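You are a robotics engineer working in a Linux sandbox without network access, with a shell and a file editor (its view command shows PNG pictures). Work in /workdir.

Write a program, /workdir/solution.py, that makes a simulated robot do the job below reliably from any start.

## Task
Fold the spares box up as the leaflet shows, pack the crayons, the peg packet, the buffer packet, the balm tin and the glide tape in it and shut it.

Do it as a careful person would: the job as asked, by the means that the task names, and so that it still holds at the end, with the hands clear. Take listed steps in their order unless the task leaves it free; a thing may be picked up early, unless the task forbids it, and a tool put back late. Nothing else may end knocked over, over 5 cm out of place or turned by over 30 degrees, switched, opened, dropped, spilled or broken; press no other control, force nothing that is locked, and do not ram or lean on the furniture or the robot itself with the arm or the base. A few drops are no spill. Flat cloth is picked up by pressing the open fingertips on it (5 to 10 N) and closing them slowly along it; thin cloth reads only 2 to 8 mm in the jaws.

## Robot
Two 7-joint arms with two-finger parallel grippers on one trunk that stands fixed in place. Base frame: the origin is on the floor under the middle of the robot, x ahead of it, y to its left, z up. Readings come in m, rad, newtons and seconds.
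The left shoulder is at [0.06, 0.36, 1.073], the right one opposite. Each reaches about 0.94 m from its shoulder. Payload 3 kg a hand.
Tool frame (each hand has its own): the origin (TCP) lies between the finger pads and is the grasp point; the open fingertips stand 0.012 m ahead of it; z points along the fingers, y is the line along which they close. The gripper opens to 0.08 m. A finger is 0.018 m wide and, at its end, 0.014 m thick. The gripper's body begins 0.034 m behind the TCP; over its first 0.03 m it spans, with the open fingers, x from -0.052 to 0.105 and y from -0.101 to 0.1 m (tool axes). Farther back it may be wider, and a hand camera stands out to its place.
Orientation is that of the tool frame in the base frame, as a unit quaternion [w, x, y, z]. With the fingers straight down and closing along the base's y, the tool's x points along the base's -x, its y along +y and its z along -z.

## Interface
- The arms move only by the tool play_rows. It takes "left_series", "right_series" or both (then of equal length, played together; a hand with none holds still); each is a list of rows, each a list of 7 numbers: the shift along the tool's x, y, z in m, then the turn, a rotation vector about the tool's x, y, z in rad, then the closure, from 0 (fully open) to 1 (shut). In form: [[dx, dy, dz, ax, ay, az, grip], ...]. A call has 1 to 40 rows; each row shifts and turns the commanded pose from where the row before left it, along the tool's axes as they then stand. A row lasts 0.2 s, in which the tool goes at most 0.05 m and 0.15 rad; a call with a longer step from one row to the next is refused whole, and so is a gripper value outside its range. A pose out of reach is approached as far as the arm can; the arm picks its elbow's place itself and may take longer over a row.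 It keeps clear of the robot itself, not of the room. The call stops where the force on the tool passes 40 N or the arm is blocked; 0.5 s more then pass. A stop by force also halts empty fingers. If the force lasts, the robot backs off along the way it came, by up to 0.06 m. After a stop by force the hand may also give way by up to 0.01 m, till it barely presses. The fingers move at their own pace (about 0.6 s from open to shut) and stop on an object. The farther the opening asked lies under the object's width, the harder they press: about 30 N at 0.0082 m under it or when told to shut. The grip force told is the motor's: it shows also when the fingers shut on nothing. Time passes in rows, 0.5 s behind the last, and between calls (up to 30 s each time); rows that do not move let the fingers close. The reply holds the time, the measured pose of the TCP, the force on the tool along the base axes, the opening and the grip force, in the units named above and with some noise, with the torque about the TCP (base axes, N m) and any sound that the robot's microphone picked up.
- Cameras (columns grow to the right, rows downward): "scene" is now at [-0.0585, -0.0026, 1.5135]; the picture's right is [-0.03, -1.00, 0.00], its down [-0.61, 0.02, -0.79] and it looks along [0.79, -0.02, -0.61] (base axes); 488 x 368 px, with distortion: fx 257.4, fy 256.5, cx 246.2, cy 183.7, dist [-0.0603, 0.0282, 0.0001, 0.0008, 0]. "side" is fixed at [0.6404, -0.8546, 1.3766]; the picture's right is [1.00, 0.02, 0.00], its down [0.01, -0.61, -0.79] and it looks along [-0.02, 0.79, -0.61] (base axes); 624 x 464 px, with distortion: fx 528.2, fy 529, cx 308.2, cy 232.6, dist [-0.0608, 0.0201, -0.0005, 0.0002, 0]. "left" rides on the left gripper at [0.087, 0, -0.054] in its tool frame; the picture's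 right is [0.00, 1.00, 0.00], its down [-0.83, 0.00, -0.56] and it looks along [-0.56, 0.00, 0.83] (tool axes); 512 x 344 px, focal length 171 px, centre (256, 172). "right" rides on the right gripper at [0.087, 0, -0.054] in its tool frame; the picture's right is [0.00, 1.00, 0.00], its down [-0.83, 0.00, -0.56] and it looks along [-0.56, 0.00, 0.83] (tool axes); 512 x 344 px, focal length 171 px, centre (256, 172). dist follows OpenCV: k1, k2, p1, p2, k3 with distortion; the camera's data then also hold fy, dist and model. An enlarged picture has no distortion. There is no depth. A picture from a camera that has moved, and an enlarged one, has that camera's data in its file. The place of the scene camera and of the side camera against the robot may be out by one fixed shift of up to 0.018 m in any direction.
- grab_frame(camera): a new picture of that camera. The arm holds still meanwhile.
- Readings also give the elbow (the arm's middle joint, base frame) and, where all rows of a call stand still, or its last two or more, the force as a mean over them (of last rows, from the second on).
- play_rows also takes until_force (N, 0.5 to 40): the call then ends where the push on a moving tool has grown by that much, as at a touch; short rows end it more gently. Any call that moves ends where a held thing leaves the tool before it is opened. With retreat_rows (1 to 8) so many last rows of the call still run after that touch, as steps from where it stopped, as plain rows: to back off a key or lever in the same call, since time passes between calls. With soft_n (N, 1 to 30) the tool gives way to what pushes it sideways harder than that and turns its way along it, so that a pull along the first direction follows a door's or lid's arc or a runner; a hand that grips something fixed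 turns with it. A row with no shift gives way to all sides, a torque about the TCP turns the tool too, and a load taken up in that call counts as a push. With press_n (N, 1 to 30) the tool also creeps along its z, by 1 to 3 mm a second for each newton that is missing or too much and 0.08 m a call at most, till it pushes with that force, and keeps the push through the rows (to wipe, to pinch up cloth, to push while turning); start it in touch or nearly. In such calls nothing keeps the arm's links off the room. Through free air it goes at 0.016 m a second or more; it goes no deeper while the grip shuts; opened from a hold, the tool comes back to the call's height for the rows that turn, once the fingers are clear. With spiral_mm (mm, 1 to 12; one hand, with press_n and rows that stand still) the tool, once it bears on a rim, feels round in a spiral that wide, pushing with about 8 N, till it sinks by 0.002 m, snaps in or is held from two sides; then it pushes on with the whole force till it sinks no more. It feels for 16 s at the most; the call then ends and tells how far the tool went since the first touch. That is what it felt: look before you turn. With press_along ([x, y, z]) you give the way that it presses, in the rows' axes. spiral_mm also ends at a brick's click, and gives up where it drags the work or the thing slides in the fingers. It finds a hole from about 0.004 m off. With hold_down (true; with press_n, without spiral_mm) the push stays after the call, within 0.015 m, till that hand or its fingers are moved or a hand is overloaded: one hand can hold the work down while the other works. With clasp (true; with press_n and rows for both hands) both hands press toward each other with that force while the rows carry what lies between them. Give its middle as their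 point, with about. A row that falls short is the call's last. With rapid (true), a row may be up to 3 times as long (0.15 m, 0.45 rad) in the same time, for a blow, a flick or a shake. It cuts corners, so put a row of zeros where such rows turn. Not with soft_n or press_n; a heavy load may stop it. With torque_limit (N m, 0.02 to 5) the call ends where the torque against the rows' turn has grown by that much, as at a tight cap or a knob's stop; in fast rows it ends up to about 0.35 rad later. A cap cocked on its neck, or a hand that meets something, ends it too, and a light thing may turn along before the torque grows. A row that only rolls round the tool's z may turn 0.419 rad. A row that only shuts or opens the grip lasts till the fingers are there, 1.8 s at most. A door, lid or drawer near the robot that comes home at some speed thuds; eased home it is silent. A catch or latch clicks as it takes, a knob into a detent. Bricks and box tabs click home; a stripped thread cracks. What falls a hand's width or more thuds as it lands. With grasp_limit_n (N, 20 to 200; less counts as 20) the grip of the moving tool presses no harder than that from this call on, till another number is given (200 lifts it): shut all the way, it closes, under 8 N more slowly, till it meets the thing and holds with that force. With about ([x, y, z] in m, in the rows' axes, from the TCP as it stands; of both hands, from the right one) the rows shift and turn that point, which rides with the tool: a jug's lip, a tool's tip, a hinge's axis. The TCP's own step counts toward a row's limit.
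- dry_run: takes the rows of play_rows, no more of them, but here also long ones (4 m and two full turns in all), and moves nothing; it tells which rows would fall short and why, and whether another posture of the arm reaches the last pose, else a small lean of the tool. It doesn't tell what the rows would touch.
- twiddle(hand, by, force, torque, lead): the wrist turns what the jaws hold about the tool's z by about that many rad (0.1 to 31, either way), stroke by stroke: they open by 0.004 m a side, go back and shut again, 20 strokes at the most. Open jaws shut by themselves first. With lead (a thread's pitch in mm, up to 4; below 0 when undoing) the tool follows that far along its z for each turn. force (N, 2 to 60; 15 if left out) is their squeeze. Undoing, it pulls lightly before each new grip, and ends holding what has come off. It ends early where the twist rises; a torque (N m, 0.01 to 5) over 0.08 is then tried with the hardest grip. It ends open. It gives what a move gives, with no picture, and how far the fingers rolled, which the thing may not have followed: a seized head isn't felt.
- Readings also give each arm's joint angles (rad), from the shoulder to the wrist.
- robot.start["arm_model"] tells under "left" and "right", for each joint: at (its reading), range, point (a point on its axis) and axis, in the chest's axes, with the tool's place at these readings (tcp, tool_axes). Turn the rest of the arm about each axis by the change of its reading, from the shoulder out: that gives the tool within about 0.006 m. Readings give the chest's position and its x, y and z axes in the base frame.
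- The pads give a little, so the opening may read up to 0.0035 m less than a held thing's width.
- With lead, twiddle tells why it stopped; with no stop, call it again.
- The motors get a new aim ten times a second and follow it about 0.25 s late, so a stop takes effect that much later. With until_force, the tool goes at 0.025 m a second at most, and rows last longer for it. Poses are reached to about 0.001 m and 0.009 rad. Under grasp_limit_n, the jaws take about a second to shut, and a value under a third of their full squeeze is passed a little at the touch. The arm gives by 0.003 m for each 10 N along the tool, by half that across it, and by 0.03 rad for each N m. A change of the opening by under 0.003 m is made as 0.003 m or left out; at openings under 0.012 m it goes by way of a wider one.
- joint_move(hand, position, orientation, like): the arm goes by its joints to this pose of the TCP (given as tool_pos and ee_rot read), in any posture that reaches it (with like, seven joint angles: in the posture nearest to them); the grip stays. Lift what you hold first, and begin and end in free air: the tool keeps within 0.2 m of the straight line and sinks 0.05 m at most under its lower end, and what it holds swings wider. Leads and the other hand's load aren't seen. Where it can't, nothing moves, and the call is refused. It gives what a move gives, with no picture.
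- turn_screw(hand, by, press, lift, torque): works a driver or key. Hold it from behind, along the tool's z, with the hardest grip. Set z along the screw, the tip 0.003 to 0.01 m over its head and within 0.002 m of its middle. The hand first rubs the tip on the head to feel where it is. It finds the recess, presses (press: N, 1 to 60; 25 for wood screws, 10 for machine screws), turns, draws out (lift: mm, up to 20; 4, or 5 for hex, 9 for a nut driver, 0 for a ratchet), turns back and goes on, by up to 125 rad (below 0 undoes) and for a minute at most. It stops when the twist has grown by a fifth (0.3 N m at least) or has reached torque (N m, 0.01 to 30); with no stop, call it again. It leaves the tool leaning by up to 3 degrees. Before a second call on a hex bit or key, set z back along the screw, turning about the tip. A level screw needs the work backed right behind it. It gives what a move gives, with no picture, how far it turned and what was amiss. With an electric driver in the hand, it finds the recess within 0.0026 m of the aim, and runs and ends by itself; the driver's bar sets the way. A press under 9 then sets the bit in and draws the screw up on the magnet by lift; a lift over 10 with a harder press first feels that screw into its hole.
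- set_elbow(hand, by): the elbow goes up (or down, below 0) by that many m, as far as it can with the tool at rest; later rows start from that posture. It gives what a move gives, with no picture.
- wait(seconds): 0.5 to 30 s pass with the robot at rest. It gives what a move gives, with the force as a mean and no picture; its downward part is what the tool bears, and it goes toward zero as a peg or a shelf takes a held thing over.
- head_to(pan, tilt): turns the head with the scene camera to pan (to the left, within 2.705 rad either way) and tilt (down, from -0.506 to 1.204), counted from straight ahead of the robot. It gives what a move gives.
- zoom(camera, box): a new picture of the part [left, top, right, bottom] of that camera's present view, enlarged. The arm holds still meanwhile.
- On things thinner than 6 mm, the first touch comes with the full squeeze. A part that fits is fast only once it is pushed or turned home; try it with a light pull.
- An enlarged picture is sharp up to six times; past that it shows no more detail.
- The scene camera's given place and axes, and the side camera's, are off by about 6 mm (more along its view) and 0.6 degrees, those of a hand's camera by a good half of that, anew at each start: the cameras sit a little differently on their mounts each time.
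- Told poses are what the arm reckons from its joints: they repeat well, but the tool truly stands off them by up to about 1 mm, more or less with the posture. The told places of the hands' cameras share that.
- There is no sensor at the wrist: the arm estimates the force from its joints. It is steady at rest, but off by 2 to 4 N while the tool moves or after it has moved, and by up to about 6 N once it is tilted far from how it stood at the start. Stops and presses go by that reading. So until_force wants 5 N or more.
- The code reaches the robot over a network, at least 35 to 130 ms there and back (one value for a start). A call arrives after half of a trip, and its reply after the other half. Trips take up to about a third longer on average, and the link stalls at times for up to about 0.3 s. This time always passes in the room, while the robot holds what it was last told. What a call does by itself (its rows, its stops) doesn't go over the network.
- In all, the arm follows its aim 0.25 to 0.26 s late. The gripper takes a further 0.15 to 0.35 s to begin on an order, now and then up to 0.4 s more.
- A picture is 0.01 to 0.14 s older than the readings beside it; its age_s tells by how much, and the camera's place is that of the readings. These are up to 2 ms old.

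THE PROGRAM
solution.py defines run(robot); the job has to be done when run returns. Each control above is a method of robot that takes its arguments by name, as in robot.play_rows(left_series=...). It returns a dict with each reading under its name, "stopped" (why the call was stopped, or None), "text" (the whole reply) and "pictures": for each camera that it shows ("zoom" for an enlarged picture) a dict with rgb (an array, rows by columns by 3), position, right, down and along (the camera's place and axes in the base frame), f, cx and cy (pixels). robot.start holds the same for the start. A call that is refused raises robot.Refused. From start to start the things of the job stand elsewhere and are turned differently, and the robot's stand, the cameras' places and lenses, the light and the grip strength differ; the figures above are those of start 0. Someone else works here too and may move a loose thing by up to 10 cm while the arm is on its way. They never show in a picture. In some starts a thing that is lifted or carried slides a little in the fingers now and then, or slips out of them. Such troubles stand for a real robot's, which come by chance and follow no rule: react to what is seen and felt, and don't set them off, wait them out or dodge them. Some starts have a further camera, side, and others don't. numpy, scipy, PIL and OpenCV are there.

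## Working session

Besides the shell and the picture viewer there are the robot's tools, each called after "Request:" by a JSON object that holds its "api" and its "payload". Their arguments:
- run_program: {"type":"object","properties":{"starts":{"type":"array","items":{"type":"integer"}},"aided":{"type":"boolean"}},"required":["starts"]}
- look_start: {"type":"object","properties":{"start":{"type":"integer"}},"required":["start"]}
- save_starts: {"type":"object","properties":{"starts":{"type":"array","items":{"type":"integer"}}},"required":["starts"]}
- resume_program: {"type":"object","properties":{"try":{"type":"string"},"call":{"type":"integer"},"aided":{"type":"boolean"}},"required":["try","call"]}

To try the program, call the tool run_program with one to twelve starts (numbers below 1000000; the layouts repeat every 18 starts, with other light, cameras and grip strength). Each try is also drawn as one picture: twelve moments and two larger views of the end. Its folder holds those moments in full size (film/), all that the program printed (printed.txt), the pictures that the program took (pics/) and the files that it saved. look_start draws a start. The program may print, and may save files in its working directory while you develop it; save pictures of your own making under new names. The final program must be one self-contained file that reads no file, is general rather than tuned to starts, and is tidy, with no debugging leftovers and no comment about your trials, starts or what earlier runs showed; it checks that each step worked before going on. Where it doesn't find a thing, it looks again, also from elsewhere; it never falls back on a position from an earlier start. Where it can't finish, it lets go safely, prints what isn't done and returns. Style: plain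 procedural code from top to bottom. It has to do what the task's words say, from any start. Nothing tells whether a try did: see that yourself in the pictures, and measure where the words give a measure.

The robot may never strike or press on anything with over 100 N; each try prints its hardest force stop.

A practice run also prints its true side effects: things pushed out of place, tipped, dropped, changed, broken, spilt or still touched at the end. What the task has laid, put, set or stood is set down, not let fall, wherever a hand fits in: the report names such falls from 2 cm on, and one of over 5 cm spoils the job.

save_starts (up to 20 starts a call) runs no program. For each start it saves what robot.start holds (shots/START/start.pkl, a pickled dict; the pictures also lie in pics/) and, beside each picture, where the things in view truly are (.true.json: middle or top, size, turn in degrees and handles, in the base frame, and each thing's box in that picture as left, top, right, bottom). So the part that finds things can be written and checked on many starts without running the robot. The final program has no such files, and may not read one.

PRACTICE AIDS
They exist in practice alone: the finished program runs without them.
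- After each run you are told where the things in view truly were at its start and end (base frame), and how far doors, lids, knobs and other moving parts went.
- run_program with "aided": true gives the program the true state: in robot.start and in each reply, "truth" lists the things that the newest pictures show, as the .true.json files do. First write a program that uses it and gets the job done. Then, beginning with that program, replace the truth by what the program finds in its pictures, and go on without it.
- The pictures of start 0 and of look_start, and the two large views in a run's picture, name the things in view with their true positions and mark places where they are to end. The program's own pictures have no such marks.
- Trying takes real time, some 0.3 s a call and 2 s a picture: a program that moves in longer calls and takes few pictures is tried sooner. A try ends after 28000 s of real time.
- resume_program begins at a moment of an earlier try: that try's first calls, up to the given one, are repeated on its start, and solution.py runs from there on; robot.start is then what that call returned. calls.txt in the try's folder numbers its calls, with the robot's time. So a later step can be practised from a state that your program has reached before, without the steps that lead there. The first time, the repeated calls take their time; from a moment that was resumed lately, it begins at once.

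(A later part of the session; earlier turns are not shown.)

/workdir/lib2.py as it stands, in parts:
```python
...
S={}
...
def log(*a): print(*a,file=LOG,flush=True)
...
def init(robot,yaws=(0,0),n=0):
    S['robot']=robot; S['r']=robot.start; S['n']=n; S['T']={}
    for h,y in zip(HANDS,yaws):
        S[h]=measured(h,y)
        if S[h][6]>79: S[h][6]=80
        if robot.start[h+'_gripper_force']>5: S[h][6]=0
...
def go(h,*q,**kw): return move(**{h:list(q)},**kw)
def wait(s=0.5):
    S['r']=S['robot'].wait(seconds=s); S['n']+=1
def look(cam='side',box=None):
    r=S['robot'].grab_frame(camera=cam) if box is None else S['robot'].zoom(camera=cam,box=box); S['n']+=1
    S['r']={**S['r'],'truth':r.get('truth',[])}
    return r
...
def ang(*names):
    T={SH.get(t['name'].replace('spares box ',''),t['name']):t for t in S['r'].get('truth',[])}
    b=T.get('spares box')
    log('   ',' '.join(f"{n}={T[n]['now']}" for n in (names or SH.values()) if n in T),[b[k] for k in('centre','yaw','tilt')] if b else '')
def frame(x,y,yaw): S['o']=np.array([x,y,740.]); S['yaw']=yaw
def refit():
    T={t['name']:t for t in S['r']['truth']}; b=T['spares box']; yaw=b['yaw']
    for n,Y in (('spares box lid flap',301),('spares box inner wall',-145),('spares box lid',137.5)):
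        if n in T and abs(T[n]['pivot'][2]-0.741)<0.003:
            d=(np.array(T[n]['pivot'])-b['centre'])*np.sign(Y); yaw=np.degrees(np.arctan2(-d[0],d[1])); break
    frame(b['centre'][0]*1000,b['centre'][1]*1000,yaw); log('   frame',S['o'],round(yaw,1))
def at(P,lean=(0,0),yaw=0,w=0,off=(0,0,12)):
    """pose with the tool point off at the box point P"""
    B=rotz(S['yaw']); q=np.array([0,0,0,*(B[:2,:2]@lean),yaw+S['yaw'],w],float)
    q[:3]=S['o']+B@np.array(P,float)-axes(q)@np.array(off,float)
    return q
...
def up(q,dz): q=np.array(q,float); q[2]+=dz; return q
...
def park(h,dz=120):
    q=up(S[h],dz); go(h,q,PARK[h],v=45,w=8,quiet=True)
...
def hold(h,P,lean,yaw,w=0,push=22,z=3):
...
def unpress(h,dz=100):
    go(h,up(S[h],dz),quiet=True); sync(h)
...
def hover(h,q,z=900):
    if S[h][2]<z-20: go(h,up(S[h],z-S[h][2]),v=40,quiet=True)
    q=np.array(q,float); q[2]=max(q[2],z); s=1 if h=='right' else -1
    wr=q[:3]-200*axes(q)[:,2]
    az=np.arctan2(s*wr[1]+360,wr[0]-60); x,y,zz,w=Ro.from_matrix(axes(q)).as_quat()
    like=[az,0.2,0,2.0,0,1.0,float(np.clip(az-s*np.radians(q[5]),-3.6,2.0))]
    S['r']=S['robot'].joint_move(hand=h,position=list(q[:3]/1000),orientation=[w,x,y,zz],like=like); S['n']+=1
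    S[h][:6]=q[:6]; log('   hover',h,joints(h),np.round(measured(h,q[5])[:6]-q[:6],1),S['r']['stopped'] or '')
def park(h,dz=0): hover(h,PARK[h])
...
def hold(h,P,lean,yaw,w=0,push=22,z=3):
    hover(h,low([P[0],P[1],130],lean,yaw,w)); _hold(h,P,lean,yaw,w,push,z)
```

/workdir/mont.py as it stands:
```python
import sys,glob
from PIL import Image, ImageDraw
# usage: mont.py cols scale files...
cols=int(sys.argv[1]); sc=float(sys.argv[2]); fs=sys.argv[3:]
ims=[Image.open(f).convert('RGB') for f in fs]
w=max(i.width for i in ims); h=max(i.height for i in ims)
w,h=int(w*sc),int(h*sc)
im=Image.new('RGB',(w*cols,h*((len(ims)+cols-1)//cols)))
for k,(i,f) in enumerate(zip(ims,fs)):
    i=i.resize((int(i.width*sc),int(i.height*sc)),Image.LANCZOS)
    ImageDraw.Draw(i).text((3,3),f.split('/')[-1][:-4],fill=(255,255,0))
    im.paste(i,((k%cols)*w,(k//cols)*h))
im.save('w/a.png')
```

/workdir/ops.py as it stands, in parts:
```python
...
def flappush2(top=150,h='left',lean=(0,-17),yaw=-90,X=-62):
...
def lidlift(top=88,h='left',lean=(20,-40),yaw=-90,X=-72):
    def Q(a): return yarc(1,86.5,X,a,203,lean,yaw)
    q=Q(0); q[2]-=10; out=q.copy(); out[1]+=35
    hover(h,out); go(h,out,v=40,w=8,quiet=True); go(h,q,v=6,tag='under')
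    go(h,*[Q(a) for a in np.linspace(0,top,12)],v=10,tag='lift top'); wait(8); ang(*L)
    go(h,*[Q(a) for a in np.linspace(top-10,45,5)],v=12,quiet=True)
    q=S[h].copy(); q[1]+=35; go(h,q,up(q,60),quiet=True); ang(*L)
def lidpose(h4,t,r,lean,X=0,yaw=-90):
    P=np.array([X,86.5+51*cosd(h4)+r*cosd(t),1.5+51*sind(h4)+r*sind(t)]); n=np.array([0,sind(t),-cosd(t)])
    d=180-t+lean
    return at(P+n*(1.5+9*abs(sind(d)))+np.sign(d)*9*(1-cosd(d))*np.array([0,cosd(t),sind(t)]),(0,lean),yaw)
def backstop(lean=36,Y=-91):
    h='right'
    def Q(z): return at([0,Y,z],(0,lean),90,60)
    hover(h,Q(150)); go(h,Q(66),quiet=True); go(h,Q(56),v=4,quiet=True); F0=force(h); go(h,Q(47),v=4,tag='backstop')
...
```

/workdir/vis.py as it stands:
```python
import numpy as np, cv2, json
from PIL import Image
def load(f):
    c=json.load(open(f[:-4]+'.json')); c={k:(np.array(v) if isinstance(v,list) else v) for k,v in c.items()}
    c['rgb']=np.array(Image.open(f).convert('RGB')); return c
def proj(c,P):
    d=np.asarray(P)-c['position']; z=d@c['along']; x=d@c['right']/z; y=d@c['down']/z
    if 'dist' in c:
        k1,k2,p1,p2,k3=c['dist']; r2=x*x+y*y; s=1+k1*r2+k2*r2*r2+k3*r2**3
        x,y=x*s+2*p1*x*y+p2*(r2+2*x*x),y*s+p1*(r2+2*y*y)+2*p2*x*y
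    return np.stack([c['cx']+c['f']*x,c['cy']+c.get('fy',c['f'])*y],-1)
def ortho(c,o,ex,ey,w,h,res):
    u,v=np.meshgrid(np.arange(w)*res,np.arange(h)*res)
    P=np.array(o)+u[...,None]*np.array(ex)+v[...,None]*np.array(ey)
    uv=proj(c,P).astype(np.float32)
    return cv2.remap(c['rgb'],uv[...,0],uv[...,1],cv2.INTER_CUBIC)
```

Request:
{"api": "resume_program", "payload": {"try": "049_start2", "call": 278, "aided": true}}

```text
start 2: the program ran to its end; ended at 654 s after 19 calls; force stops 0; side effects: spares box lid is still touched; picture: runs/050_start2/film.png
truly, at the start (base frame, m): spares box middle [0.697, -0.125, 0.741], turned 2.0 degrees; crayons middle [0.639, 0.299, 0.749], turned 6.0 degrees; spares box inside top [0.697, -0.123, 0.743], turned 2.0 degrees; peg packet middle [0.811, 0.279, 0.75], turned -116.0 degrees; buffer packet middle [0.607, -0.393, 0.749], turned -69.0 degrees; balm tin middle [0.718, -0.372, 0.75], turned -72.0 degrees; glide tape middle [0.816, -0.428, 0.749], turned -102.0 degrees; spares box lid flap middle [0.688, 0.197, 0.741], turned to 0.0 degrees (shut 90.0, open 0.0); spares box lid middle [0.691, 0.094, 0.741], turned to 0.0 degrees (shut 90.0, open 0.0); spares box left lid wing middle [0.579, 0.094, 0.741], turned to 0.0 degrees (shut 90.0, open 0.0); spares box right lid wing middle [0.802, 0.101, 0.741], turned to 0.0 degrees (shut 90.0, open 0.0); spares box left front ear middle [0.578, -0.241, 0.741], turned to -0.0 degrees (shut 90.0, open 0.0); spares box back wall middle [0.694, -0.013, 0.741], turned to -0.0 degrees (shut 90.0, open 0.0); spares box left back ear middle [0.572, -0.017, 0.741], turned to 0.0 degrees (shut 90.0, open 0.0); spares box right back ear middle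 [0.816, -0.01, 0.741], turned to 0.0 degrees (shut 90.0, open 0.0); spares box inner wall middle [0.702, -0.294, 0.741], turned to -0.0 degrees (shut 90.0, open 0.0)
truly, at the end (base frame, m): spares box middle [0.571, -0.128, 0.741], turned 3.0 degrees; crayons middle [0.639, 0.299, 0.749], turned 6.0 degrees; peg packet middle [0.811, 0.279, 0.75], turned -116.0 degrees; buffer packet middle [0.607, -0.393, 0.749], turned -69.0 degrees; balm tin middle [0.718, -0.372, 0.75], turned -72.0 degrees; glide tape middle [0.816, -0.428, 0.749], turned -102.0 degrees; spares box lid middle [0.571, -0.121, 0.801], turned to 85.3 degrees (shut 90.0, open 0.0); spares box lid flap middle [0.575, -0.202, 0.789], turned to 95.4 degrees (shut 90.0, open 0.0); spares box wall top middle [0.576, -0.211, 0.793], turned to 80.4 degrees (shut 90.0, open 0.0); spares box back wall middle [0.567, -0.041, 0.767], turned to 88.3 degrees (shut 90.0, open 0.0); spares box right lid wing middle [0.662, -0.122, 0.782], turned to 94.9 degrees (shut 90.0, open 0.0); spares box left lid wing middle [0.481, -0.131, 0.782], turned to 93.8 degrees (shut 90.0, open 0.0); spares box inner wall middle [0.576, -0.208, 0.769], turned to 98.7 degrees (shut 90.0, open 0.0); spares box front wall middle [0.576, -0.215, 0.767], turned to 89.5 degrees (shut 90.0, open 0.0); spares box left side middle [0.475, -0.133, 0.767], turned to 89.5 degrees (shut 90.0, open 0.0); spares box right side middle [0.668, -0.123, 0.767], turned to 89.7 degrees (shut 90.0, open 0.0)
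truly, parts that move: spares box lid flap turns from 90 (shut) to 0 (open) degrees: 0 at the start, 0 to 96.3 on the way, 95.4 at the end; spares box lid turns from 90 (shut) to 0 (open) degrees: 0 at the start, 0 to 92.2 on the way, 85.3 at the end; spares box left lid wing turns from 90 (shut) to 0 (open) degrees: 0 at the start, 0 to 94 on the way, 93.8 at the end; spares box right lid wing turns from 90 (shut) to 0 (open) degrees: 0 at the start, 0 to 95 on the way, 94.9 at the end; spares box left front ear turns from 90 (shut) to 0 (open) degrees: -0 at the start, -0 to -0 on the way, -0 at the end; spares box back wall turns from 90 (shut) to 0 (open) degrees: -0 at the start, -0 to 90.5 on the way, 88.3 at the end; spares box left back ear turns from 90 (shut) to 0 (open) degrees: 0 at the start, 0 to 0 on the way, 0 at the end; spares box right back ear turns from 90 (shut) to 0 (open) degrees: 0 at the start, 0 to 0 on the way, 0 at the end
```

```bash
cd /workdir; ./L 200 | grep -v hover; python mont.py 2 0.8 runs/050_start2/pics/*.png
```

```text
runs/050_start2
#282 0 L e[-0.1 0. 1.5] F[-1. 2. 7.] q[ 31 44 12 101 21 22 -66]
 h4=90.3 h5=92.1 flap=95.2 wN=93.8 wF=94.9 h3=98.7 [[0.571, -0.127, 0.741], 3.0, 0]
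#283 1 L e[-0.1 -0.2 2.9] F[-2. 2. 11.] q[ 31 44 12 101 21 22 -66]
 h4=90.5 h5=91.9 flap=95.5 wN=93.8 wF=94.9 h3=98.7 [[0.571, -0.127, 0.741], 3.0, 0]
#284 2 L e[ 0. -0.2 4.3] F[-3. 3. 13.] q[ 31 44 12 101 21 22 -66]
 h4=90.5 h5=91.9 flap=95.5 wN=93.8 wF=94.9 h3=98.7 [[0.571, -0.127, 0.741], 3.0, 0]
#285 3 L e[ 0. -0.2 5.8] F[-5. 4. 16.] q[ 31 44 12 101 21 22 -66]
 h4=90.5 h5=91.9 flap=95.5 wN=93.8 wF=94.9 h3=98.7 [[0.571, -0.127, 0.741], 3.0, 0]
#286 4 L e[ 0. -0.2 7.2] F[-5. 5. 18.] q[ 31 44 12 101 21 22 -66]
 h4=90.5 h5=91.9 flap=95.5 wN=93.8 wF=94.9 h3=98.7 [[0.571, -0.127, 0.741], 3.0, 0]
#287 5 L e[ 0. -0.3 8.7] F[-6. 6. 22.] q[ 31 44 12 101 21 22 -66]
 h4=90.5 h5=91.9 flap=95.6 wN=93.8 wF=94.9 h3=98.7 [[0.571, -0.127, 0.741], 3.0, 0]
#288 6 L e[ 0.1 -0.3 10.1] F[-7. 6. 23.] q[ 31 44 12 101 21 22 -66]
 h4=90.5 h5=91.9 flap=95.6 wN=93.8 wF=94.9 h3=98.7 [[0.571, -0.127, 0.741], 3.0, 0]
#289 7 L e[ 0.1 -0.4 11.6] F[-8. 7. 25.] q[ 31 44 12 101 21 22 -66]
 h4=90.5 h5=91.9 flap=95.7 wN=93.8 wF=94.9 h3=98.7 [[0.571, -0.127, 0.741], 3.0, 0]
#290 L e[ 0.7 -0.8 11.7] F[-7. 6. 25.] q[ 31 44 12 101 21 22 -66]
#293 0 L e[ 0.7 -0.7 6.8] F[-5. 3. 18.] q[ 31 44 12 101 21 22 -66]
 h4=90.5 h5=92.0 flap=96.3 wN=93.8 wF=94.9 h3=98.7 [[0.572, -0.128, 0.741], 3.0, 0]
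#294 1 L e[ 0.8 -0.5 2. ] F[-1. 1. 9.] q[ 31 44 12 101 21 22 -66]
 h4=90.3 h5=92.2 flap=96.1 wN=93.8 wF=94.9 h3=98.7 [[0.572, -0.128, 0.741], 3.0, 0]
#295 2 L e[ 0.4 0.2 -1. ] F[0. 2. 1.] q[ 31 43 12 101 21 22 -66]
 h4=89.4 h5=91.7 flap=95.4 wN=93.8 wF=94.9 h3=98.7 [[0.571, -0.128, 0.741], 3.0, 0]
#296 3 L e[ 0.4 0.2 -0.8] F[1. 2. 1.] q[ 31 43 12 102 21 23 -66]
 h4=89.3 h5=87.7 flap=95.4 wN=93.8 wF=94.9 h3=98.7 [[0.571, -0.128, 0.741], 3.0, 0]
#297 4 L e[ 0.9 0. -0.8] F[-1. 1. 1.] q[ 32 42 11 102 22 23 -67]
 h4=88.3 h5=85.3 flap=95.4 wN=93.8 wF=94.9 h3=98.7 [[0.571, -0.128, 0.741], 3.0, 0]
```

View /workdir/w/a.png

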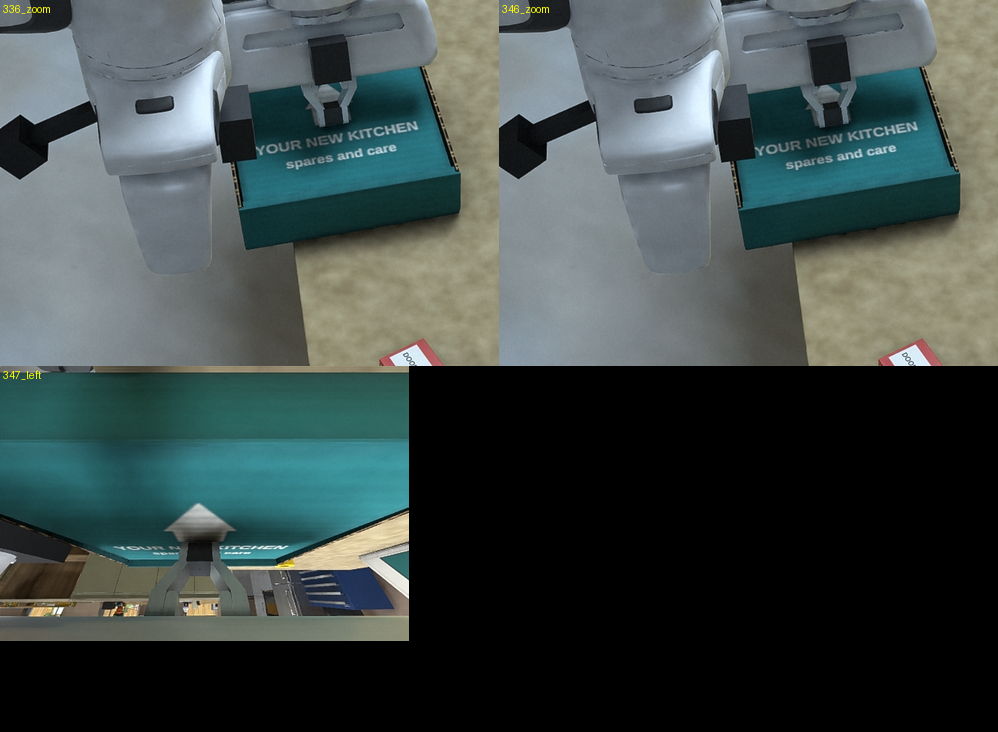

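```bash
cd /workdir; cat >> ops.py <<'E'
def shut():
    backstop(); h='left'
    q=lidpose(34,34,143,-50); out=q.copy(); out[1]+=35; out[2]-=5
    hover(h,out); go(h,out,v=30,quiet=True); go(h,q,v=8,quiet=True)
    go(h,*[lidpose(*p) for p in ((50,53,143,-50),(65,70,140,-50),(80,88,135,-50),(90,105,125,-48),(90,120,110,-45),(90,135,92,-37),(90,148,78,-28),(90,158,70,-22))],v=8,tag='158'); ang(*L)
    def G(Y,z): return at([0,Y,z],(0,40),90,60,(-9,0,12))
    go('right',G(-92,74),v=5,quiet=True); go('right',G(-80,72),G(-70,70),v=3,tag='guide'); ang(*L)
    for t in (162,166,169):
        go(h,lidpose(90,t,70,-22),v=3,tag=f'{t}'); ang(*L)
    go('right',G(-100,75),G(-130,150),v=20,quiet=True); ang(*L)
    for t in (174,178,181,184,188):
        go(h,lidpose(90,t,70,-22),v=3,tag=f'{t}'); ang(*L)
    wait(3)
    for k in range(4):
        go(h,up(S[h],6),v=4,tag=f'{k}'); ang(*L)
E
cat lib2.py ops.py > solution.py; cat >> solution.py <<'E'
def run(robot):
    init(robot,(0,90),217); frame(572,-126,2.9); S['right'][:3]-=[3.7,2,11.8]; S['right'][6]=56
    flappush2(142)
    park('left'); unpress('right',100); refit()
    hold('right',(8,-10),(0,0),90,56)
    lidlift()
    unpress('right',130); refit()
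    shut()
E
```

```text
(no output)
```

Request:
{"api": "resume_program", "payload": {"try": "047_start2", "call": 217, "aided": true}}

```text
start 2: the program ran to its end; ended at 611 s after 55 calls; force stops 0; side effects: spares box lid is still touched; picture: runs/051_start2/film.png
truly, at the start (base frame, m): spares box middle [0.697, -0.125, 0.741], turned 2.0 degrees; crayons middle [0.639, 0.299, 0.749], turned 6.0 degrees; spares box inside top [0.697, -0.123, 0.743], turned 2.0 degrees; peg packet middle [0.811, 0.279, 0.75], turned -116.0 degrees; buffer packet middle [0.607, -0.393, 0.749], turned -69.0 degrees; balm tin middle [0.718, -0.372, 0.75], turned -72.0 degrees; glide tape middle [0.816, -0.428, 0.749], turned -102.0 degrees; spares box lid flap middle [0.688, 0.197, 0.741], turned to 0.0 degrees (shut 90.0, open 0.0); spares box lid middle [0.691, 0.094, 0.741], turned to 0.0 degrees (shut 90.0, open 0.0); spares box left lid wing middle [0.579, 0.094, 0.741], turned to 0.0 degrees (shut 90.0, open 0.0); spares box right lid wing middle [0.802, 0.101, 0.741], turned to 0.0 degrees (shut 90.0, open 0.0); spares box left front ear middle [0.578, -0.241, 0.741], turned to -0.0 degrees (shut 90.0, open 0.0); spares box back wall middle [0.694, -0.013, 0.741], turned to -0.0 degrees (shut 90.0, open 0.0); spares box left back ear middle [0.572, -0.017, 0.741], turned to 0.0 degrees (shut 90.0, open 0.0); spares box right back ear middle [0.816, -0.01, 0.741], turned to 0.0 degrees (shut 90.0, open 0.0); spares box inner wall middle [0.702, -0.294, 0.741], turned to -0.0 degrees (shut 90.0, open 0.0)
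truly, at the end (base frame, m): spares box middle [0.571, -0.131, 0.741], turned 3.0 degrees; crayons middle [0.639, 0.299, 0.749], turned 6.0 degrees; spares box inside top [0.571, -0.13, 0.743], turned 3.0 degrees; peg packet middle [0.811, 0.279, 0.75], turned -116.0 degrees; buffer packet middle [0.607, -0.393, 0.749], turned -69.0 degrees; balm tin middle [0.718, -0.372, 0.75], turned -72.0 degrees; glide tape middle [0.816, -0.428, 0.749], turned -102.0 degrees; spares box lid middle [0.571, -0.121, 0.813], turned to 78.2 degrees (shut 90.0, open 0.0); spares box back wall middle [0.567, -0.044, 0.767], turned to 87.3 degrees (shut 90.0, open 0.0); spares box lid flap middle [0.576, -0.221, 0.829], turned to 25.3 degrees (shut 90.0, open 0.0); spares box left lid wing middle [0.481, -0.134, 0.795], turned to 94.0 degrees (shut 90.0, open 0.0); spares box right lid wing middle [0.661, -0.125, 0.795], turned to 95.0 degrees (shut 90.0, open 0.0); spares box left back ear middle [0.499, -0.052, 0.767], turned to 89.4 degrees (shut 90.0, open 0.0); spares box right back ear middle [0.635, -0.044, 0.767], turned to 89.4 degrees (shut 90.0, open 0.0); spares box left side middle [0.475, -0.136, 0.767], turned to 89.1 degrees (shut 90.0, open 0.0); spares box wall top middle [0.576, -0.215, 0.793], turned to 80.4 degrees (shut 90.0, open 0.0)
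truly, parts that move: spares box lid flap turns from 90 (shut) to 0 (open) degrees: 0 at the start, 0 to 142.9 on the way, 25.3 at the end; spares box lid turns from 90 (shut) to 0 (open) degrees: 0 at the start, -0.2 to 89.2 on the way, 78.2 at the end; spares box left lid wing turns from 90 (shut) to 0 (open) degrees: 0 at the start, 0 to 157.5 on the way, 94 at the end; spares box right lid wing turns from 90 (shut) to 0 (open) degrees: 0 at the start, 0 to 159.1 on the way, 95 at the end; spares box left front ear turns from 90 (shut) to 0 (open) degrees: -0 at the start, -0 to 89.6 on the way, 89.6 at the end; spares box back wall turns from 90 (shut) to 0 (open) degrees: -0 at the start, -0.1 to 90.5 on the way, 87.3 at the end; spares box left back ear turns from 90 (shut) to 0 (open) degrees: 0 at the start, 0 to 91.5 on the way, 89.4 at the end; spares box right back ear turns from 90 (shut) to 0 (open) degrees: 0 at the start, 0 to 90 on the way, 89.4 at the end
```

```bash
cd /workdir; ./L 200 | grep -v hover | tail -n 36
```

```text
#238 hold F0[-1. 2. 2.] R e[ 3. 1.5 10.7] F[-2. 0. 25.] q[ 13 36 9 122 -14 22 -59] rot[ 1. 0. -0.]
#241 under L e[-0.3 4.3 1. ] F[ 0. 0. -0.] q[ -46 67 47 151 -4 -33 -109] l hand out of reach, approached as far as the arm can: row 6 (row 6: joint 6 at its end (1 is at the shoulder); short by 0.005 
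#242 lift top L e[1.3 0.9 1. ] F[1. 4. 2.] q[-26 29 69 143 21 -17 -79]
 h4=79.9 h5=10.8 flap=84.8 wN=94.1 [[0.572, -0.127, 0.741], 3.0, 0]
 flap=84.8 [[0.572, -0.127, 0.741], 3.0, 0]
 frame [ 571. -127. 740.] 3.0
#251 backstop R e[ 0.5 -0.4 3.6] F[-1. 1. 12.] q[ -22 32 30 128 44 31 -129]
#256 158 L e[-0.3 1.9 0.1] F[ 0. -0. 3.] q[ 28 39 14 106 21 23 -67]
 h4=90.3 h5=67.4 flap=84.8 wN=94.0 [[0.571, -0.127, 0.741], 3.0, 0]
#258 guide R e[ 0.1 -0.5 0.1] F[-1. -2. 2.] q[ -24 31 32 128 47 33 -130]
 h4=90.4 h5=66.1 flap=99.5 wN=94.0 [[0.571, -0.129, 0.741], 3.0, 0]
#259 162 L e[0. 1.7 5.3] F[-3. 4. 11.] q[ 28 39 14 106 21 23 -68]
 h4=90.5 h5=66.1 flap=100.4 wN=94.0 [[0.572, -0.129, 0.741], 3.0, 0]
#260 166 L e[0.3 1.7 9.1] F[-5. 6. 19.] q[ 28 39 14 106 21 22 -68]
 h4=90.5 h5=66.3 flap=101.5 wN=94.0 [[0.572, -0.13, 0.741], 3.0, 0]
#261 169 L e[ 0.8 1.8 11.6] F[-6. 7. 24.] q[ 28 39 14 106 21 22 -68]
 h4=90.5 h5=66.6 flap=103.2 wN=94.0 [[0.572, -0.131, 0.741], 3.0, 0]
 h4=88.8 h5=80.2 flap=25.3 wN=94.0 wF=95.0 [[0.571, -0.13, 0.741], 3.0, 0]
#263 174 L e[-0.3 0.7 0.9] F[-0. -1. 3.] q[ 29 41 14 105 21 21 -67]
 h4=89.0 h5=84.6 flap=25.3 wN=94.0 wF=95.0 [[0.571, -0.13, 0.741], 3.0, 0]
#264 178 L e[-0.7 1.4 1.3] F[-1. 0. 6.] q[ 29 41 14 105 21 21 -67]
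 h4=89.0 h5=88.3 wN=94.0 wF=95.0 [[0.571, -0.129, 0.741], 3.0, 0]
#265 181 L e[-0.6 1.2 4.1] F[-2. 1. 10.] q[ 29 41 14 105 21 21 -67]
 h4=89.3 h5=88.3 wN=94.0 wF=95.0 [[0.571, -0.129, 0.741], 3.0, 0]
#266 184 L e[-0.4 0.2 6.6] F[-4. 2. 15.] q[ 29 42 14 105 21 21 -67]
 h4=89.9 h5=88.3 wN=94.0 wF=95.0 [[0.571, -0.129, 0.741], 3.0, 0]
#267 188 L e[-0.3 -0.3 10.6] F[-6. 2. 23.] q[ 29 42 14 105 21 21 -67]
 h4=90.1 h5=88.2 wN=94.0 wF=95.0 [[0.571, -0.129, 0.741], 3.0, 0]
#269 0 L e[-0. -0.2 4.8] F[-3. -0. 12.] q[ 29 42 14 105 21 21 -67]
 h4=90.0 h5=88.4 wN=94.0 wF=95.0 [[0.571, -0.129, 0.741], 3.0, 0]
#270 1 L e[-0.2 1.7 0. ] F[-0. -1. 2.] q[ 29 41 14 105 20 21 -67]
 h4=88.0 h5=89.2 wN=94.0 wF=95.0 [[0.571, -0.129, 0.741], 3.0, 0]
#271 2 L e[-0. 1.3 0.5] F[0. 0. 0.] q[ 29 41 14 105 20 22 -67]
 h4=88.2 h5=82.7 flap=25.3 wN=94.0 wF=95.0 [[0.572, -0.13, 0.741], 3.0, 0]
#272 3 L e[-0.4 1.6 0. ] F[ 0. 0. -0.] q[ 29 40 14 105 20 22 -67]
 h4=87.3 h5=78.2 flap=25.3 wN=94.0 wF=95.0 [[0.571, -0.131, 0.741], 3.0, 0]
```

```bash
cd /workdir; cat lib2.py ops.py > solution.py; cat >> solution.py <<'E'
def run(robot):
    init(robot,(-90,90),256); frame(571,-128,3.0); h='left'; S['right'][2]-=3
    def G(Y,z): return at([0,Y,z],(0,40),90,60,(-9,0,12))
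    go('right',G(-96,74),v=5,quiet=True)
    go(h,lidpose(90,163,70,-22),v=3,tag='163'); ang(*L)
    go('right',G(-85,74),G(-72,73),v=3,tag='guide'); ang(*L)
    for t in (166,168):
        go(h,lidpose(90,t,70,-22),v=3,tag=f'{t}'); ang(*L)
    go('right',G(-100,75),G(-130,150),v=20,quiet=True); ang(*L)
    for t in (174,178,181,184,188):
        go(h,lidpose(90,t,70,-22),v=3,tag=f'{t}'); ang(*L)
    wait(3)
    for k in range(5):
        go(h,up(S[h],6),v=4,tag=f'{k}'); ang(*L)
E
```

```text
(no output)
```

Request:
{"api": "resume_program", "payload": {"try": "051_start2", "call": 256, "aided": true}}

```text
start 2: the program ran to its end; ended at 612 s after 17 calls; force stops 0; side effects: none; picture: runs/052_start2/film.png
truly, at the start (base frame, m): spares box middle [0.697, -0.125, 0.741], turned 2.0 degrees; crayons middle [0.639, 0.299, 0.749], turned 6.0 degrees; spares box inside top [0.697, -0.123, 0.743], turned 2.0 degrees; peg packet middle [0.811, 0.279, 0.75], turned -116.0 degrees; buffer packet middle [0.607, -0.393, 0.749], turned -69.0 degrees; balm tin middle [0.718, -0.372, 0.75], turned -72.0 degrees; glide tape middle [0.816, -0.428, 0.749], turned -102.0 degrees; spares box lid flap middle [0.688, 0.197, 0.741], turned to 0.0 degrees (shut 90.0, open 0.0); spares box lid middle [0.691, 0.094, 0.741], turned to 0.0 degrees (shut 90.0, open 0.0); spares box left lid wing middle [0.579, 0.094, 0.741], turned to 0.0 degrees (shut 90.0, open 0.0); spares box right lid wing middle [0.802, 0.101, 0.741], turned to 0.0 degrees (shut 90.0, open 0.0); spares box left front ear middle [0.578, -0.241, 0.741], turned to -0.0 degrees (shut 90.0, open 0.0); spares box back wall middle [0.694, -0.013, 0.741], turned to -0.0 degrees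 (shut 90.0, open 0.0); spares box left back ear middle [0.572, -0.017, 0.741], turned to 0.0 degrees (shut 90.0, open 0.0); spares box right back ear middle [0.816, -0.01, 0.741], turned to 0.0 degrees (shut 90.0, open 0.0); spares box inner wall middle [0.702, -0.294, 0.741], turned to -0.0 degrees (shut 90.0, open 0.0)
truly, at the end (base frame, m): spares box middle [0.572, -0.13, 0.741], turned 3.0 degrees; crayons middle [0.639, 0.299, 0.749], turned 6.0 degrees; spares box inside top [0.572, -0.129, 0.743], turned 3.0 degrees; peg packet middle [0.811, 0.279, 0.75], turned -116.0 degrees; buffer packet middle [0.607, -0.393, 0.749], turned -69.0 degrees; balm tin middle [0.718, -0.372, 0.75], turned -72.0 degrees; glide tape middle [0.816, -0.428, 0.749], turned -102.0 degrees; spares box lid middle [0.572, -0.123, 0.795], turned to 91.0 degrees (shut 90.0, open 0.0); spares box back wall middle [0.568, -0.043, 0.767], turned to 87.4 degrees (shut 90.0, open 0.0); spares box left lid wing middle [0.481, -0.131, 0.775], turned to 94.0 degrees (shut 90.0, open 0.0); spares box right lid wing middle [0.662, -0.122, 0.775], turned to 95.0 degrees (shut 90.0, open 0.0); spares box left back ear middle [0.5, -0.05, 0.767], turned to 89.4 degrees (shut 90.0, open 0.0); spares box right back ear middle [0.636, -0.043, 0.767], turned to 89.4 degrees (shut 90.0, open 0.0); spares box lid flap middle [0.576, -0.205, 0.776], turned to 88.5 degrees (shut 90.0, open 0.0); spares box wall top middle [0.576, -0.214, 0.793], turned to 80.4 degrees (shut 90.0, open 0.0); spares box left side middle [0.475, -0.135, 0.767], turned to 89.5 degrees (shut 90.0, open 0.0)
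truly, parts that move: spares box lid flap turns from 90 (shut) to 0 (open) degrees: 0 at the start, 0 to 142.9 on the way, 88.5 at the end; spares box lid turns from 90 (shut) to 0 (open) degrees: 0 at the start, -0.2 to 92.4 on the way, 91 at the end; spares box left lid wing turns from 90 (shut) to 0 (open) degrees: 0 at the start, 0 to 94 on the way, 94 at the end; spares box right lid wing turns from 90 (shut) to 0 (open) degrees: 0 at the start, 0 to 95 on the way, 95 at the end; spares box left front ear turns from 90 (shut) to 0 (open) degrees: -0 at the start, -0 to -0 on the way, -0 at the end; spares box back wall turns from 90 (shut) to 0 (open) degrees: -0 at the start, -0.1 to 90.5 on the way, 87.4 at the end; spares box left back ear turns from 90 (shut) to 0 (open) degrees: 0 at the start, 0 to 90.2 on the way, 89.4 at the end; spares box right back ear turns from 90 (shut) to 0 (open) degrees: 0 at the start, 0 to 90 on the way, 89.4 at the end
```

```bash
cd /workdir; ./L 200 | grep -v hover | tail -n 36 | sed 's/q\[.*\]//'
```

```text
runs/052_start2
#258 163 L e[0.1 0.3 0.1] F[0. 2. 3.] 
 h4=90.5 h5=72.6 flap=84.8 wN=94.0 wF=95.0 [[0.571, -0.129, 0.741], 3.0, 0]
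#259 guide R e[-0.6 -0.2 -0. ] F[ 3. -3. 2.] 
 h4=89.8 h5=73.5 flap=106.4 wN=94.0 wF=95.0 [[0.571, -0.129, 0.741], 3.0, 0]
#260 166 L e[-0.2 0.5 0.8] F[-0. 3. 5.] 
 h4=90.5 h5=75.1 flap=109.2 wN=94.0 wF=95.0 [[0.571, -0.129, 0.741], 3.0, 0]
#261 168 L e[0. 0.3 0.9] F[-1. 3. 5.] 
 h4=90.5 h5=76.8 flap=112.1 wN=94.0 wF=95.0 [[0.571, -0.129, 0.741], 3.0, 0]
 h4=90.2 h5=78.1 flap=96.5 wN=94.0 wF=95.0 [[0.571, -0.13, 0.741], 3.0, 0]
#263 174 L e[ 0.6 -0.1 0.3] F[0. 0. 3.] 
 h4=90.0 h5=84.3 flap=94.3 wN=94.0 wF=95.0 [[0.572, -0.13, 0.741], 3.0, 0]
#264 178 L e[ 0.4 0.1 -0. ] F[0. 1. 2.] 
 h4=90.1 h5=88.5 flap=91.5 wN=94.0 wF=95.0 [[0.572, -0.13, 0.741], 3.0, 0]
#265 181 L e[ 0.4 -0.1 0.3] F[-0. 1. 4.] 
 h4=90.1 h5=91.4 flap=88.9 wN=94.0 wF=95.0 [[0.572, -0.13, 0.741], 3.0, 0]
#266 184 L e[ 0.3 -0.1 2.5] F[-2. 2. 8.] 
 h4=90.2 h5=92.1 wN=94.0 wF=95.0 [[0.572, -0.13, 0.741], 3.0, 0]
#267 188 L e[ 0.5 -0.6 6.5] F[-5. 4. 15.] 
 h4=90.5 h5=91.9 wN=94.0 wF=95.0 [[0.572, -0.13, 0.741], 3.0, 0]
#269 0 L e[ 0.6 -0.2 0.7] F[-1. 1. 4.] 
 h4=90.0 h5=92.4 wN=94.0 wF=95.0 [[0.572, -0.13, 0.741], 3.0, 0]
#270 1 L e[ 0.3 0.1 -0.9] F[0. 1. 0.] 
 h4=87.4 h5=91.0 flap=88.5 wN=94.0 wF=95.0 [[0.572, -0.13, 0.741], 3.0, 0]
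#271 2 L e[ 0.5 -0.2 -0.2] F[-1. 0. -0.] 
 h4=87.4 h5=91.0 flap=88.5 wN=94.0 wF=95.0 [[0.572, -0.13, 0.741], 3.0, 0]
#272 3 L e[ 0.5 -0. -0.7] F[ 0. 0. -0.] 
 h4=87.4 h5=91.0 flap=88.5 wN=94.0 wF=95.0 [[0.572, -0.13, 0.741], 3.0, 0]
#273 4 L e[ 0.6 -0.2 -0.7] F[ 1. 1. -1.] 
 h4=87.4 h5=91.0 flap=88.5 wN=94.0 wF=95.0 [[0.572, -0.13, 0.741], 3.0, 0]
```

```bash
cd /workdir; cat > w/corr.py <<'E'
import json,glob,numpy as np
def corners(t):
    c=np.array(t['centre'][:2])*1000; a=np.radians(t['yaw']); s=np.array(t['size'][:2])*500
    if t['name'] in('balm tin','glide tape'): return np.array([c+s[0]*np.array([np.cos(b),np.sin(b)]) for b in np.linspace(0,6.28,16)])
    R=np.array([[np.cos(a),-np.sin(a)],[np.sin(a),np.cos(a)]])
    return np.array([c+R@(s*[i,j]) for i in(-1,1) for j in(-1,1)])
for s in range(18):
    T={}
    for f in glob.glob(f'shots/{s}/pics/*.true.json'):
        for t in json.load(open(f))['things']: T[t['name']]=t
    b=T['spares box']; o=[]
    for n in('crayons','peg packet','buffer packet','balm tin','glide tape'):
        C=corners(T[n]); o.append(f"{n[:4]} x{C[:,0].min():.0f} y{(C[:,1].min() if C[0,1]>0 else C[:,1].max()):.0f}")
    print(s,b['centre'][:2],b['yaw'],' | '.join(o))
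E
python w/corr.py
cat > w/pack.py <<'E'
import numpy as np, cv2
from scipy.optimize import differential_evolution, minimize
IT=[(85,30,0),(55,38,0),(62,42,0),(53,53,1),(52,52,1)]
def rect(c,a,l,w,n=5):
    R=np.array([[np.cos(a),-np.sin(a)],[np.sin(a),np.cos(a)]]); t=np.linspace(-1,1,n)
    P=np.r_[np.c_[t,0*t+1],np.c_[t,0*t-1],np.c_[0*t+1,t],np.c_[0*t-1,t]]*[l/2,w/2]
    return c+P@R.T
def sd(P,c,a,l,w,rnd):
    d=P-c
    if rnd: return np.linalg.norm(d,axis=1)-l/2
    q=np.abs(np.c_[d@[np.cos(a),np.sin(a)],d@[-np.sin(a),np.cos(a)]])-[l/2,w/2]
    return np.linalg.norm(np.maximum(q,0),axis=1)+np.minimum(q.max(1),0)
th=np.linspace(0,2*np.pi,24,endpoint=False)
def clear(x):
    x=x.reshape(5,3); out=[]
    for i,(l,w,r) in enumerate(IT):
        c,a=x[i,:2],x[i,2]; n=np.array([-np.sin(a),np.cos(a)])
        P=c+l/2*np.c_[np.cos(th),np.sin(th)] if r else rect(c,a,l,w)
        out+= [(85-abs(P[:,0])).min(),(P[:,1]+68).min(),(76-P[:,1]).min()]
        lo=np.r_[rect(c+n*(w/2+2+8),a,18,16,3),rect(c-n*(w/2+2+8),a,18,16,3)]
        hi=np.r_[rect(c+n*(w/2+2+13),a,21,26,3),rect(c-n*(w/2+2+13),a,21,26,3)]
        out+=[(94.5-abs(hi[:,0])).min(),(hi[:,1]+77).min(),(82-lo[:,1]).min()]
        out+=[sd(hi,np.array([s*67,84.]),0,58,4,0).min() for s in(-1,1)]+[np.maximum(82-hi[:,1],36-abs(hi[:,0])).min()]
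        for j in range(i):
            out+=[sd(P,x[j,:2],x[j,2],*IT[j]).min(),sd(lo,x[j,:2],x[j,2],*IT[j]).min()]
            if not IT[j][2]: out+=[sd(rect(x[j,:2],x[j,2],*IT[j][:2],3),c,a,l,w,r).min()]
    return np.array(out)
rng=np.random.default_rng(0); res=[]
import time; t0=time.time()
while time.time()-t0<200:
    x=np.c_[rng.uniform(-55,55,5),rng.uniform(-45,55,5),rng.integers(0,4,5)*np.pi/4].ravel()
    sc=np.tile([1,1,.02],5)
    r=minimize(lambda z:-z[15],np.r_[x/sc,-20],constraints={'type':'ineq','fun':lambda z:clear(z[:15]*sc)-z[15]},method='SLSQP',options={'maxiter':40})
    res.append((clear(r.x[:15]*sc).min(),r.x[:15]*sc))
res.sort(key=lambda r:-r[0]); print(len(res))
for m,x in res[:6]: print(round(m,1),[(round(a),round(b),round(np.degrees(c))%180) for a,b,c in x.reshape(5,3)])
E
python w/pack.py
```

```text
0 [0.691, -0.08] -2.0 cray x653 y285 | peg  x757 y307 | buff x595 y-351 | balm x703 y-372 | glid x899 y-250
1 [0.689, -0.085] -9.0 cray x649 y335 | peg  x821 y301 | buff x583 y-366 | balm x698 y-370 | glid x834 y-348
2 [0.697, -0.125] 2.0 cray x595 y280 | peg  x782 y246 | buff x576 y-357 | balm x692 y-346 | glid x791 y-402
3 [0.704, -0.096] 10.0 cray x729 y340 | peg  x792 y238 | buff x566 y-351 | balm x709 y-367 | glid x913 y-263
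4 [0.715, -0.099] 2.0 cray x634 y276 | peg  x814 y257 | buff x570 y-363 | balm x689 y-351 | glid x871 y-280
5 [0.726, -0.127] 12.0 cray x600 y296 | peg  x808 y273 | buff x599 y-383 | balm x700 y-394 | glid x811 y-385
6 [0.7, -0.055] 5.0 cray x599 y327 | peg  x862 y255 | buff x566 y-314 | balm x766 y-278 | glid x806 y-383
7 [0.701, -0.063] -11.0 cray x562 y242 | peg  x743 y337 | buff x548 y-362 | balm x708 y-353 | glid x820 y-364
8 [0.689, -0.125] 0.0 cray x756 y285 | peg  x807 y203 | buff x572 y-380 | balm x690 y-386 | glid x800 y-333
9 [0.683, -0.064] 4.0 cray x638 y333 | peg  x777 y311 | buff x583 y-352 | balm x701 y-348 | glid x865 y-378
10 [0.7, -0.141] 13.0 cray x588 y287 | peg  x838 y323 | buff x610 y-384 | balm x702 y-379 | glid x886 y-252
11 [0.668, -0.16] -16.0 cray x595 y254 | peg  x772 y195 | buff x596 y-395 | balm x718 y-415 | glid x815 y-286
12 [0.714, -0.144] 10.0 cray x614 y294 | peg  x775 y283 | buff x557 y-316 | balm x693 y-394 | glid x889 y-282
13 [0.698, -0.117] 11.0 cray x602 y264 | peg  x749 y309 | buff x589 y-368 | balm x700 y-391 | glid x851 y-263
14 [0.675, -0.097] -3.0 cray x582 y300 | peg  x780 y328 | buff x547 y-346 | balm x701 y-368 | glid x884 y-290
15 [0.702, -0.056] 8.0 cray x631 y335 | peg  x777 y324 | buff x629 y-404 | balm x709 y-364 | glid x859 y-367
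16 [0.674, -0.128] -4.0 cray x637 y264 | peg  x789 y249 | buff x629 y-353 | balm x717 y-367 | glid x802 y-311
17 [0.724, -0.138] 12.0 cray x572 y295 | peg  x752 y277 | buff x574 y-361 | balm x709 y-349 | glid x901 y-256
146
0.4 [(50, -25, 92), (-51, -5, 142), (-19, 41, 80), (-8, -37, 124), (43, 44, 122)]
-0.3 [(-7, 36, 45), (-10, -36, 137), (46, -32, 139), (-59, -10, 0), (59, 18, 25)]
-3.6 [(36, -29, 90), (-25, 13, 37), (45, 43, 136), (-62, -24, 1), (-14, -36, 132)]
-3.7 [(43, 36, 91), (-11, 32, 2), (-11, 34, 9), (39, -30, 51), (-16, -36, 48)]
-4.2 [(-45, -9, 9), (41, -27, 90), (58, 36, 0), (-13, 37, 90), (-61, 44, 147)]
-6.7 [(-29, 27, 92), (18, 22, 97), (-55, -38, 46), (24, -33, 90), (18, 19, 137)]
```

```bash
cd /workdir; python - <<'E'
from vis import *
import numpy as np
from PIL import Image
rows=[]
for s in range(18):
    c=load(f'shots/{s}/pics/000_scene.png'); rows.append(c['rgb'][130:270,90:400])
im=np.vstack([np.hstack(rows[i:i+3]) for i in range(0,18,3)])
Image.fromarray(im).resize((int(im.shape[1]*1.3),int(im.shape[0]*1.3))).save('w/a.png')
E
```

```text
(no output)
```

View /workdir/w/a.png

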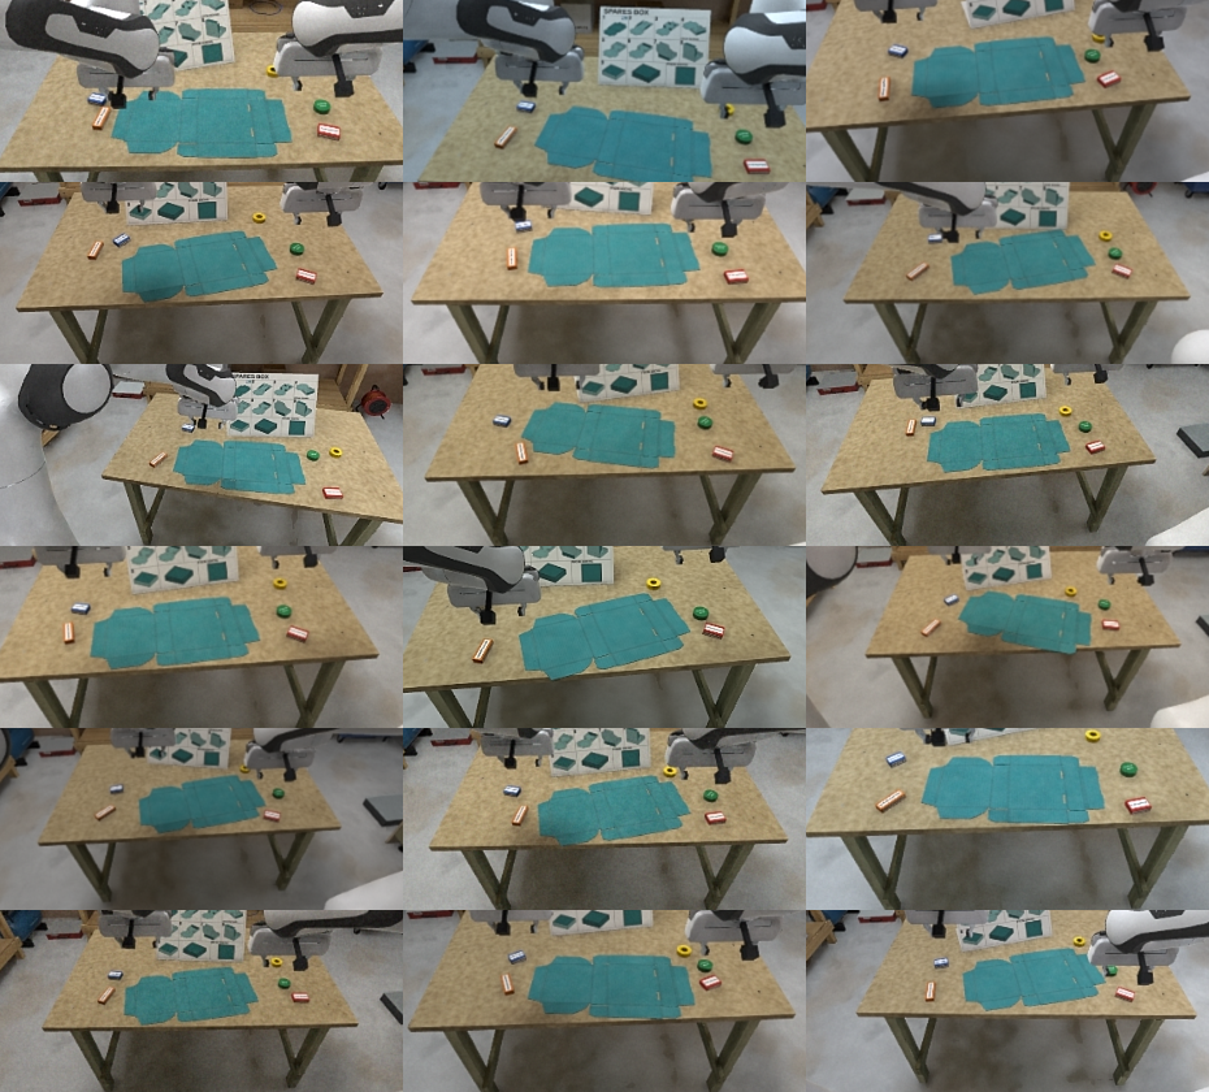

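```bash
cd /workdir; cat lib2.py > solution.py; cat >> solution.py <<'E'
def run(robot):
    init(robot); refit()
    hover('left',[400,450,1050,0,0,0,80]); hover('right',[400,-450,1050,0,0,0,80]); look('scene')
    for h,s in (('right',1),('left',-1)):
        y0=0 if s==1 else 150
        for P,lean,yaw in (((-70,y0,230),(0,0),0),((0,75-s*200,190),(0,s*20),s*90),((20,y0,230),(20,0),s*170),((40,y0,200),(-25,0),0)):
            hover(h,at(P,lean,yaw,80)); r=look(h)
            if P[0]==40 and abs(S['yaw']-2)<0.6:
                for b in ([60,120,260,254],[252,120,452,254],[60,210,260,344],[252,210,452,344]): look(h,b)
        hover(h,[400,-450*s,1050,0,0,0,80])
    log(S['r']['text'])
E
```

```text
(no output)
```

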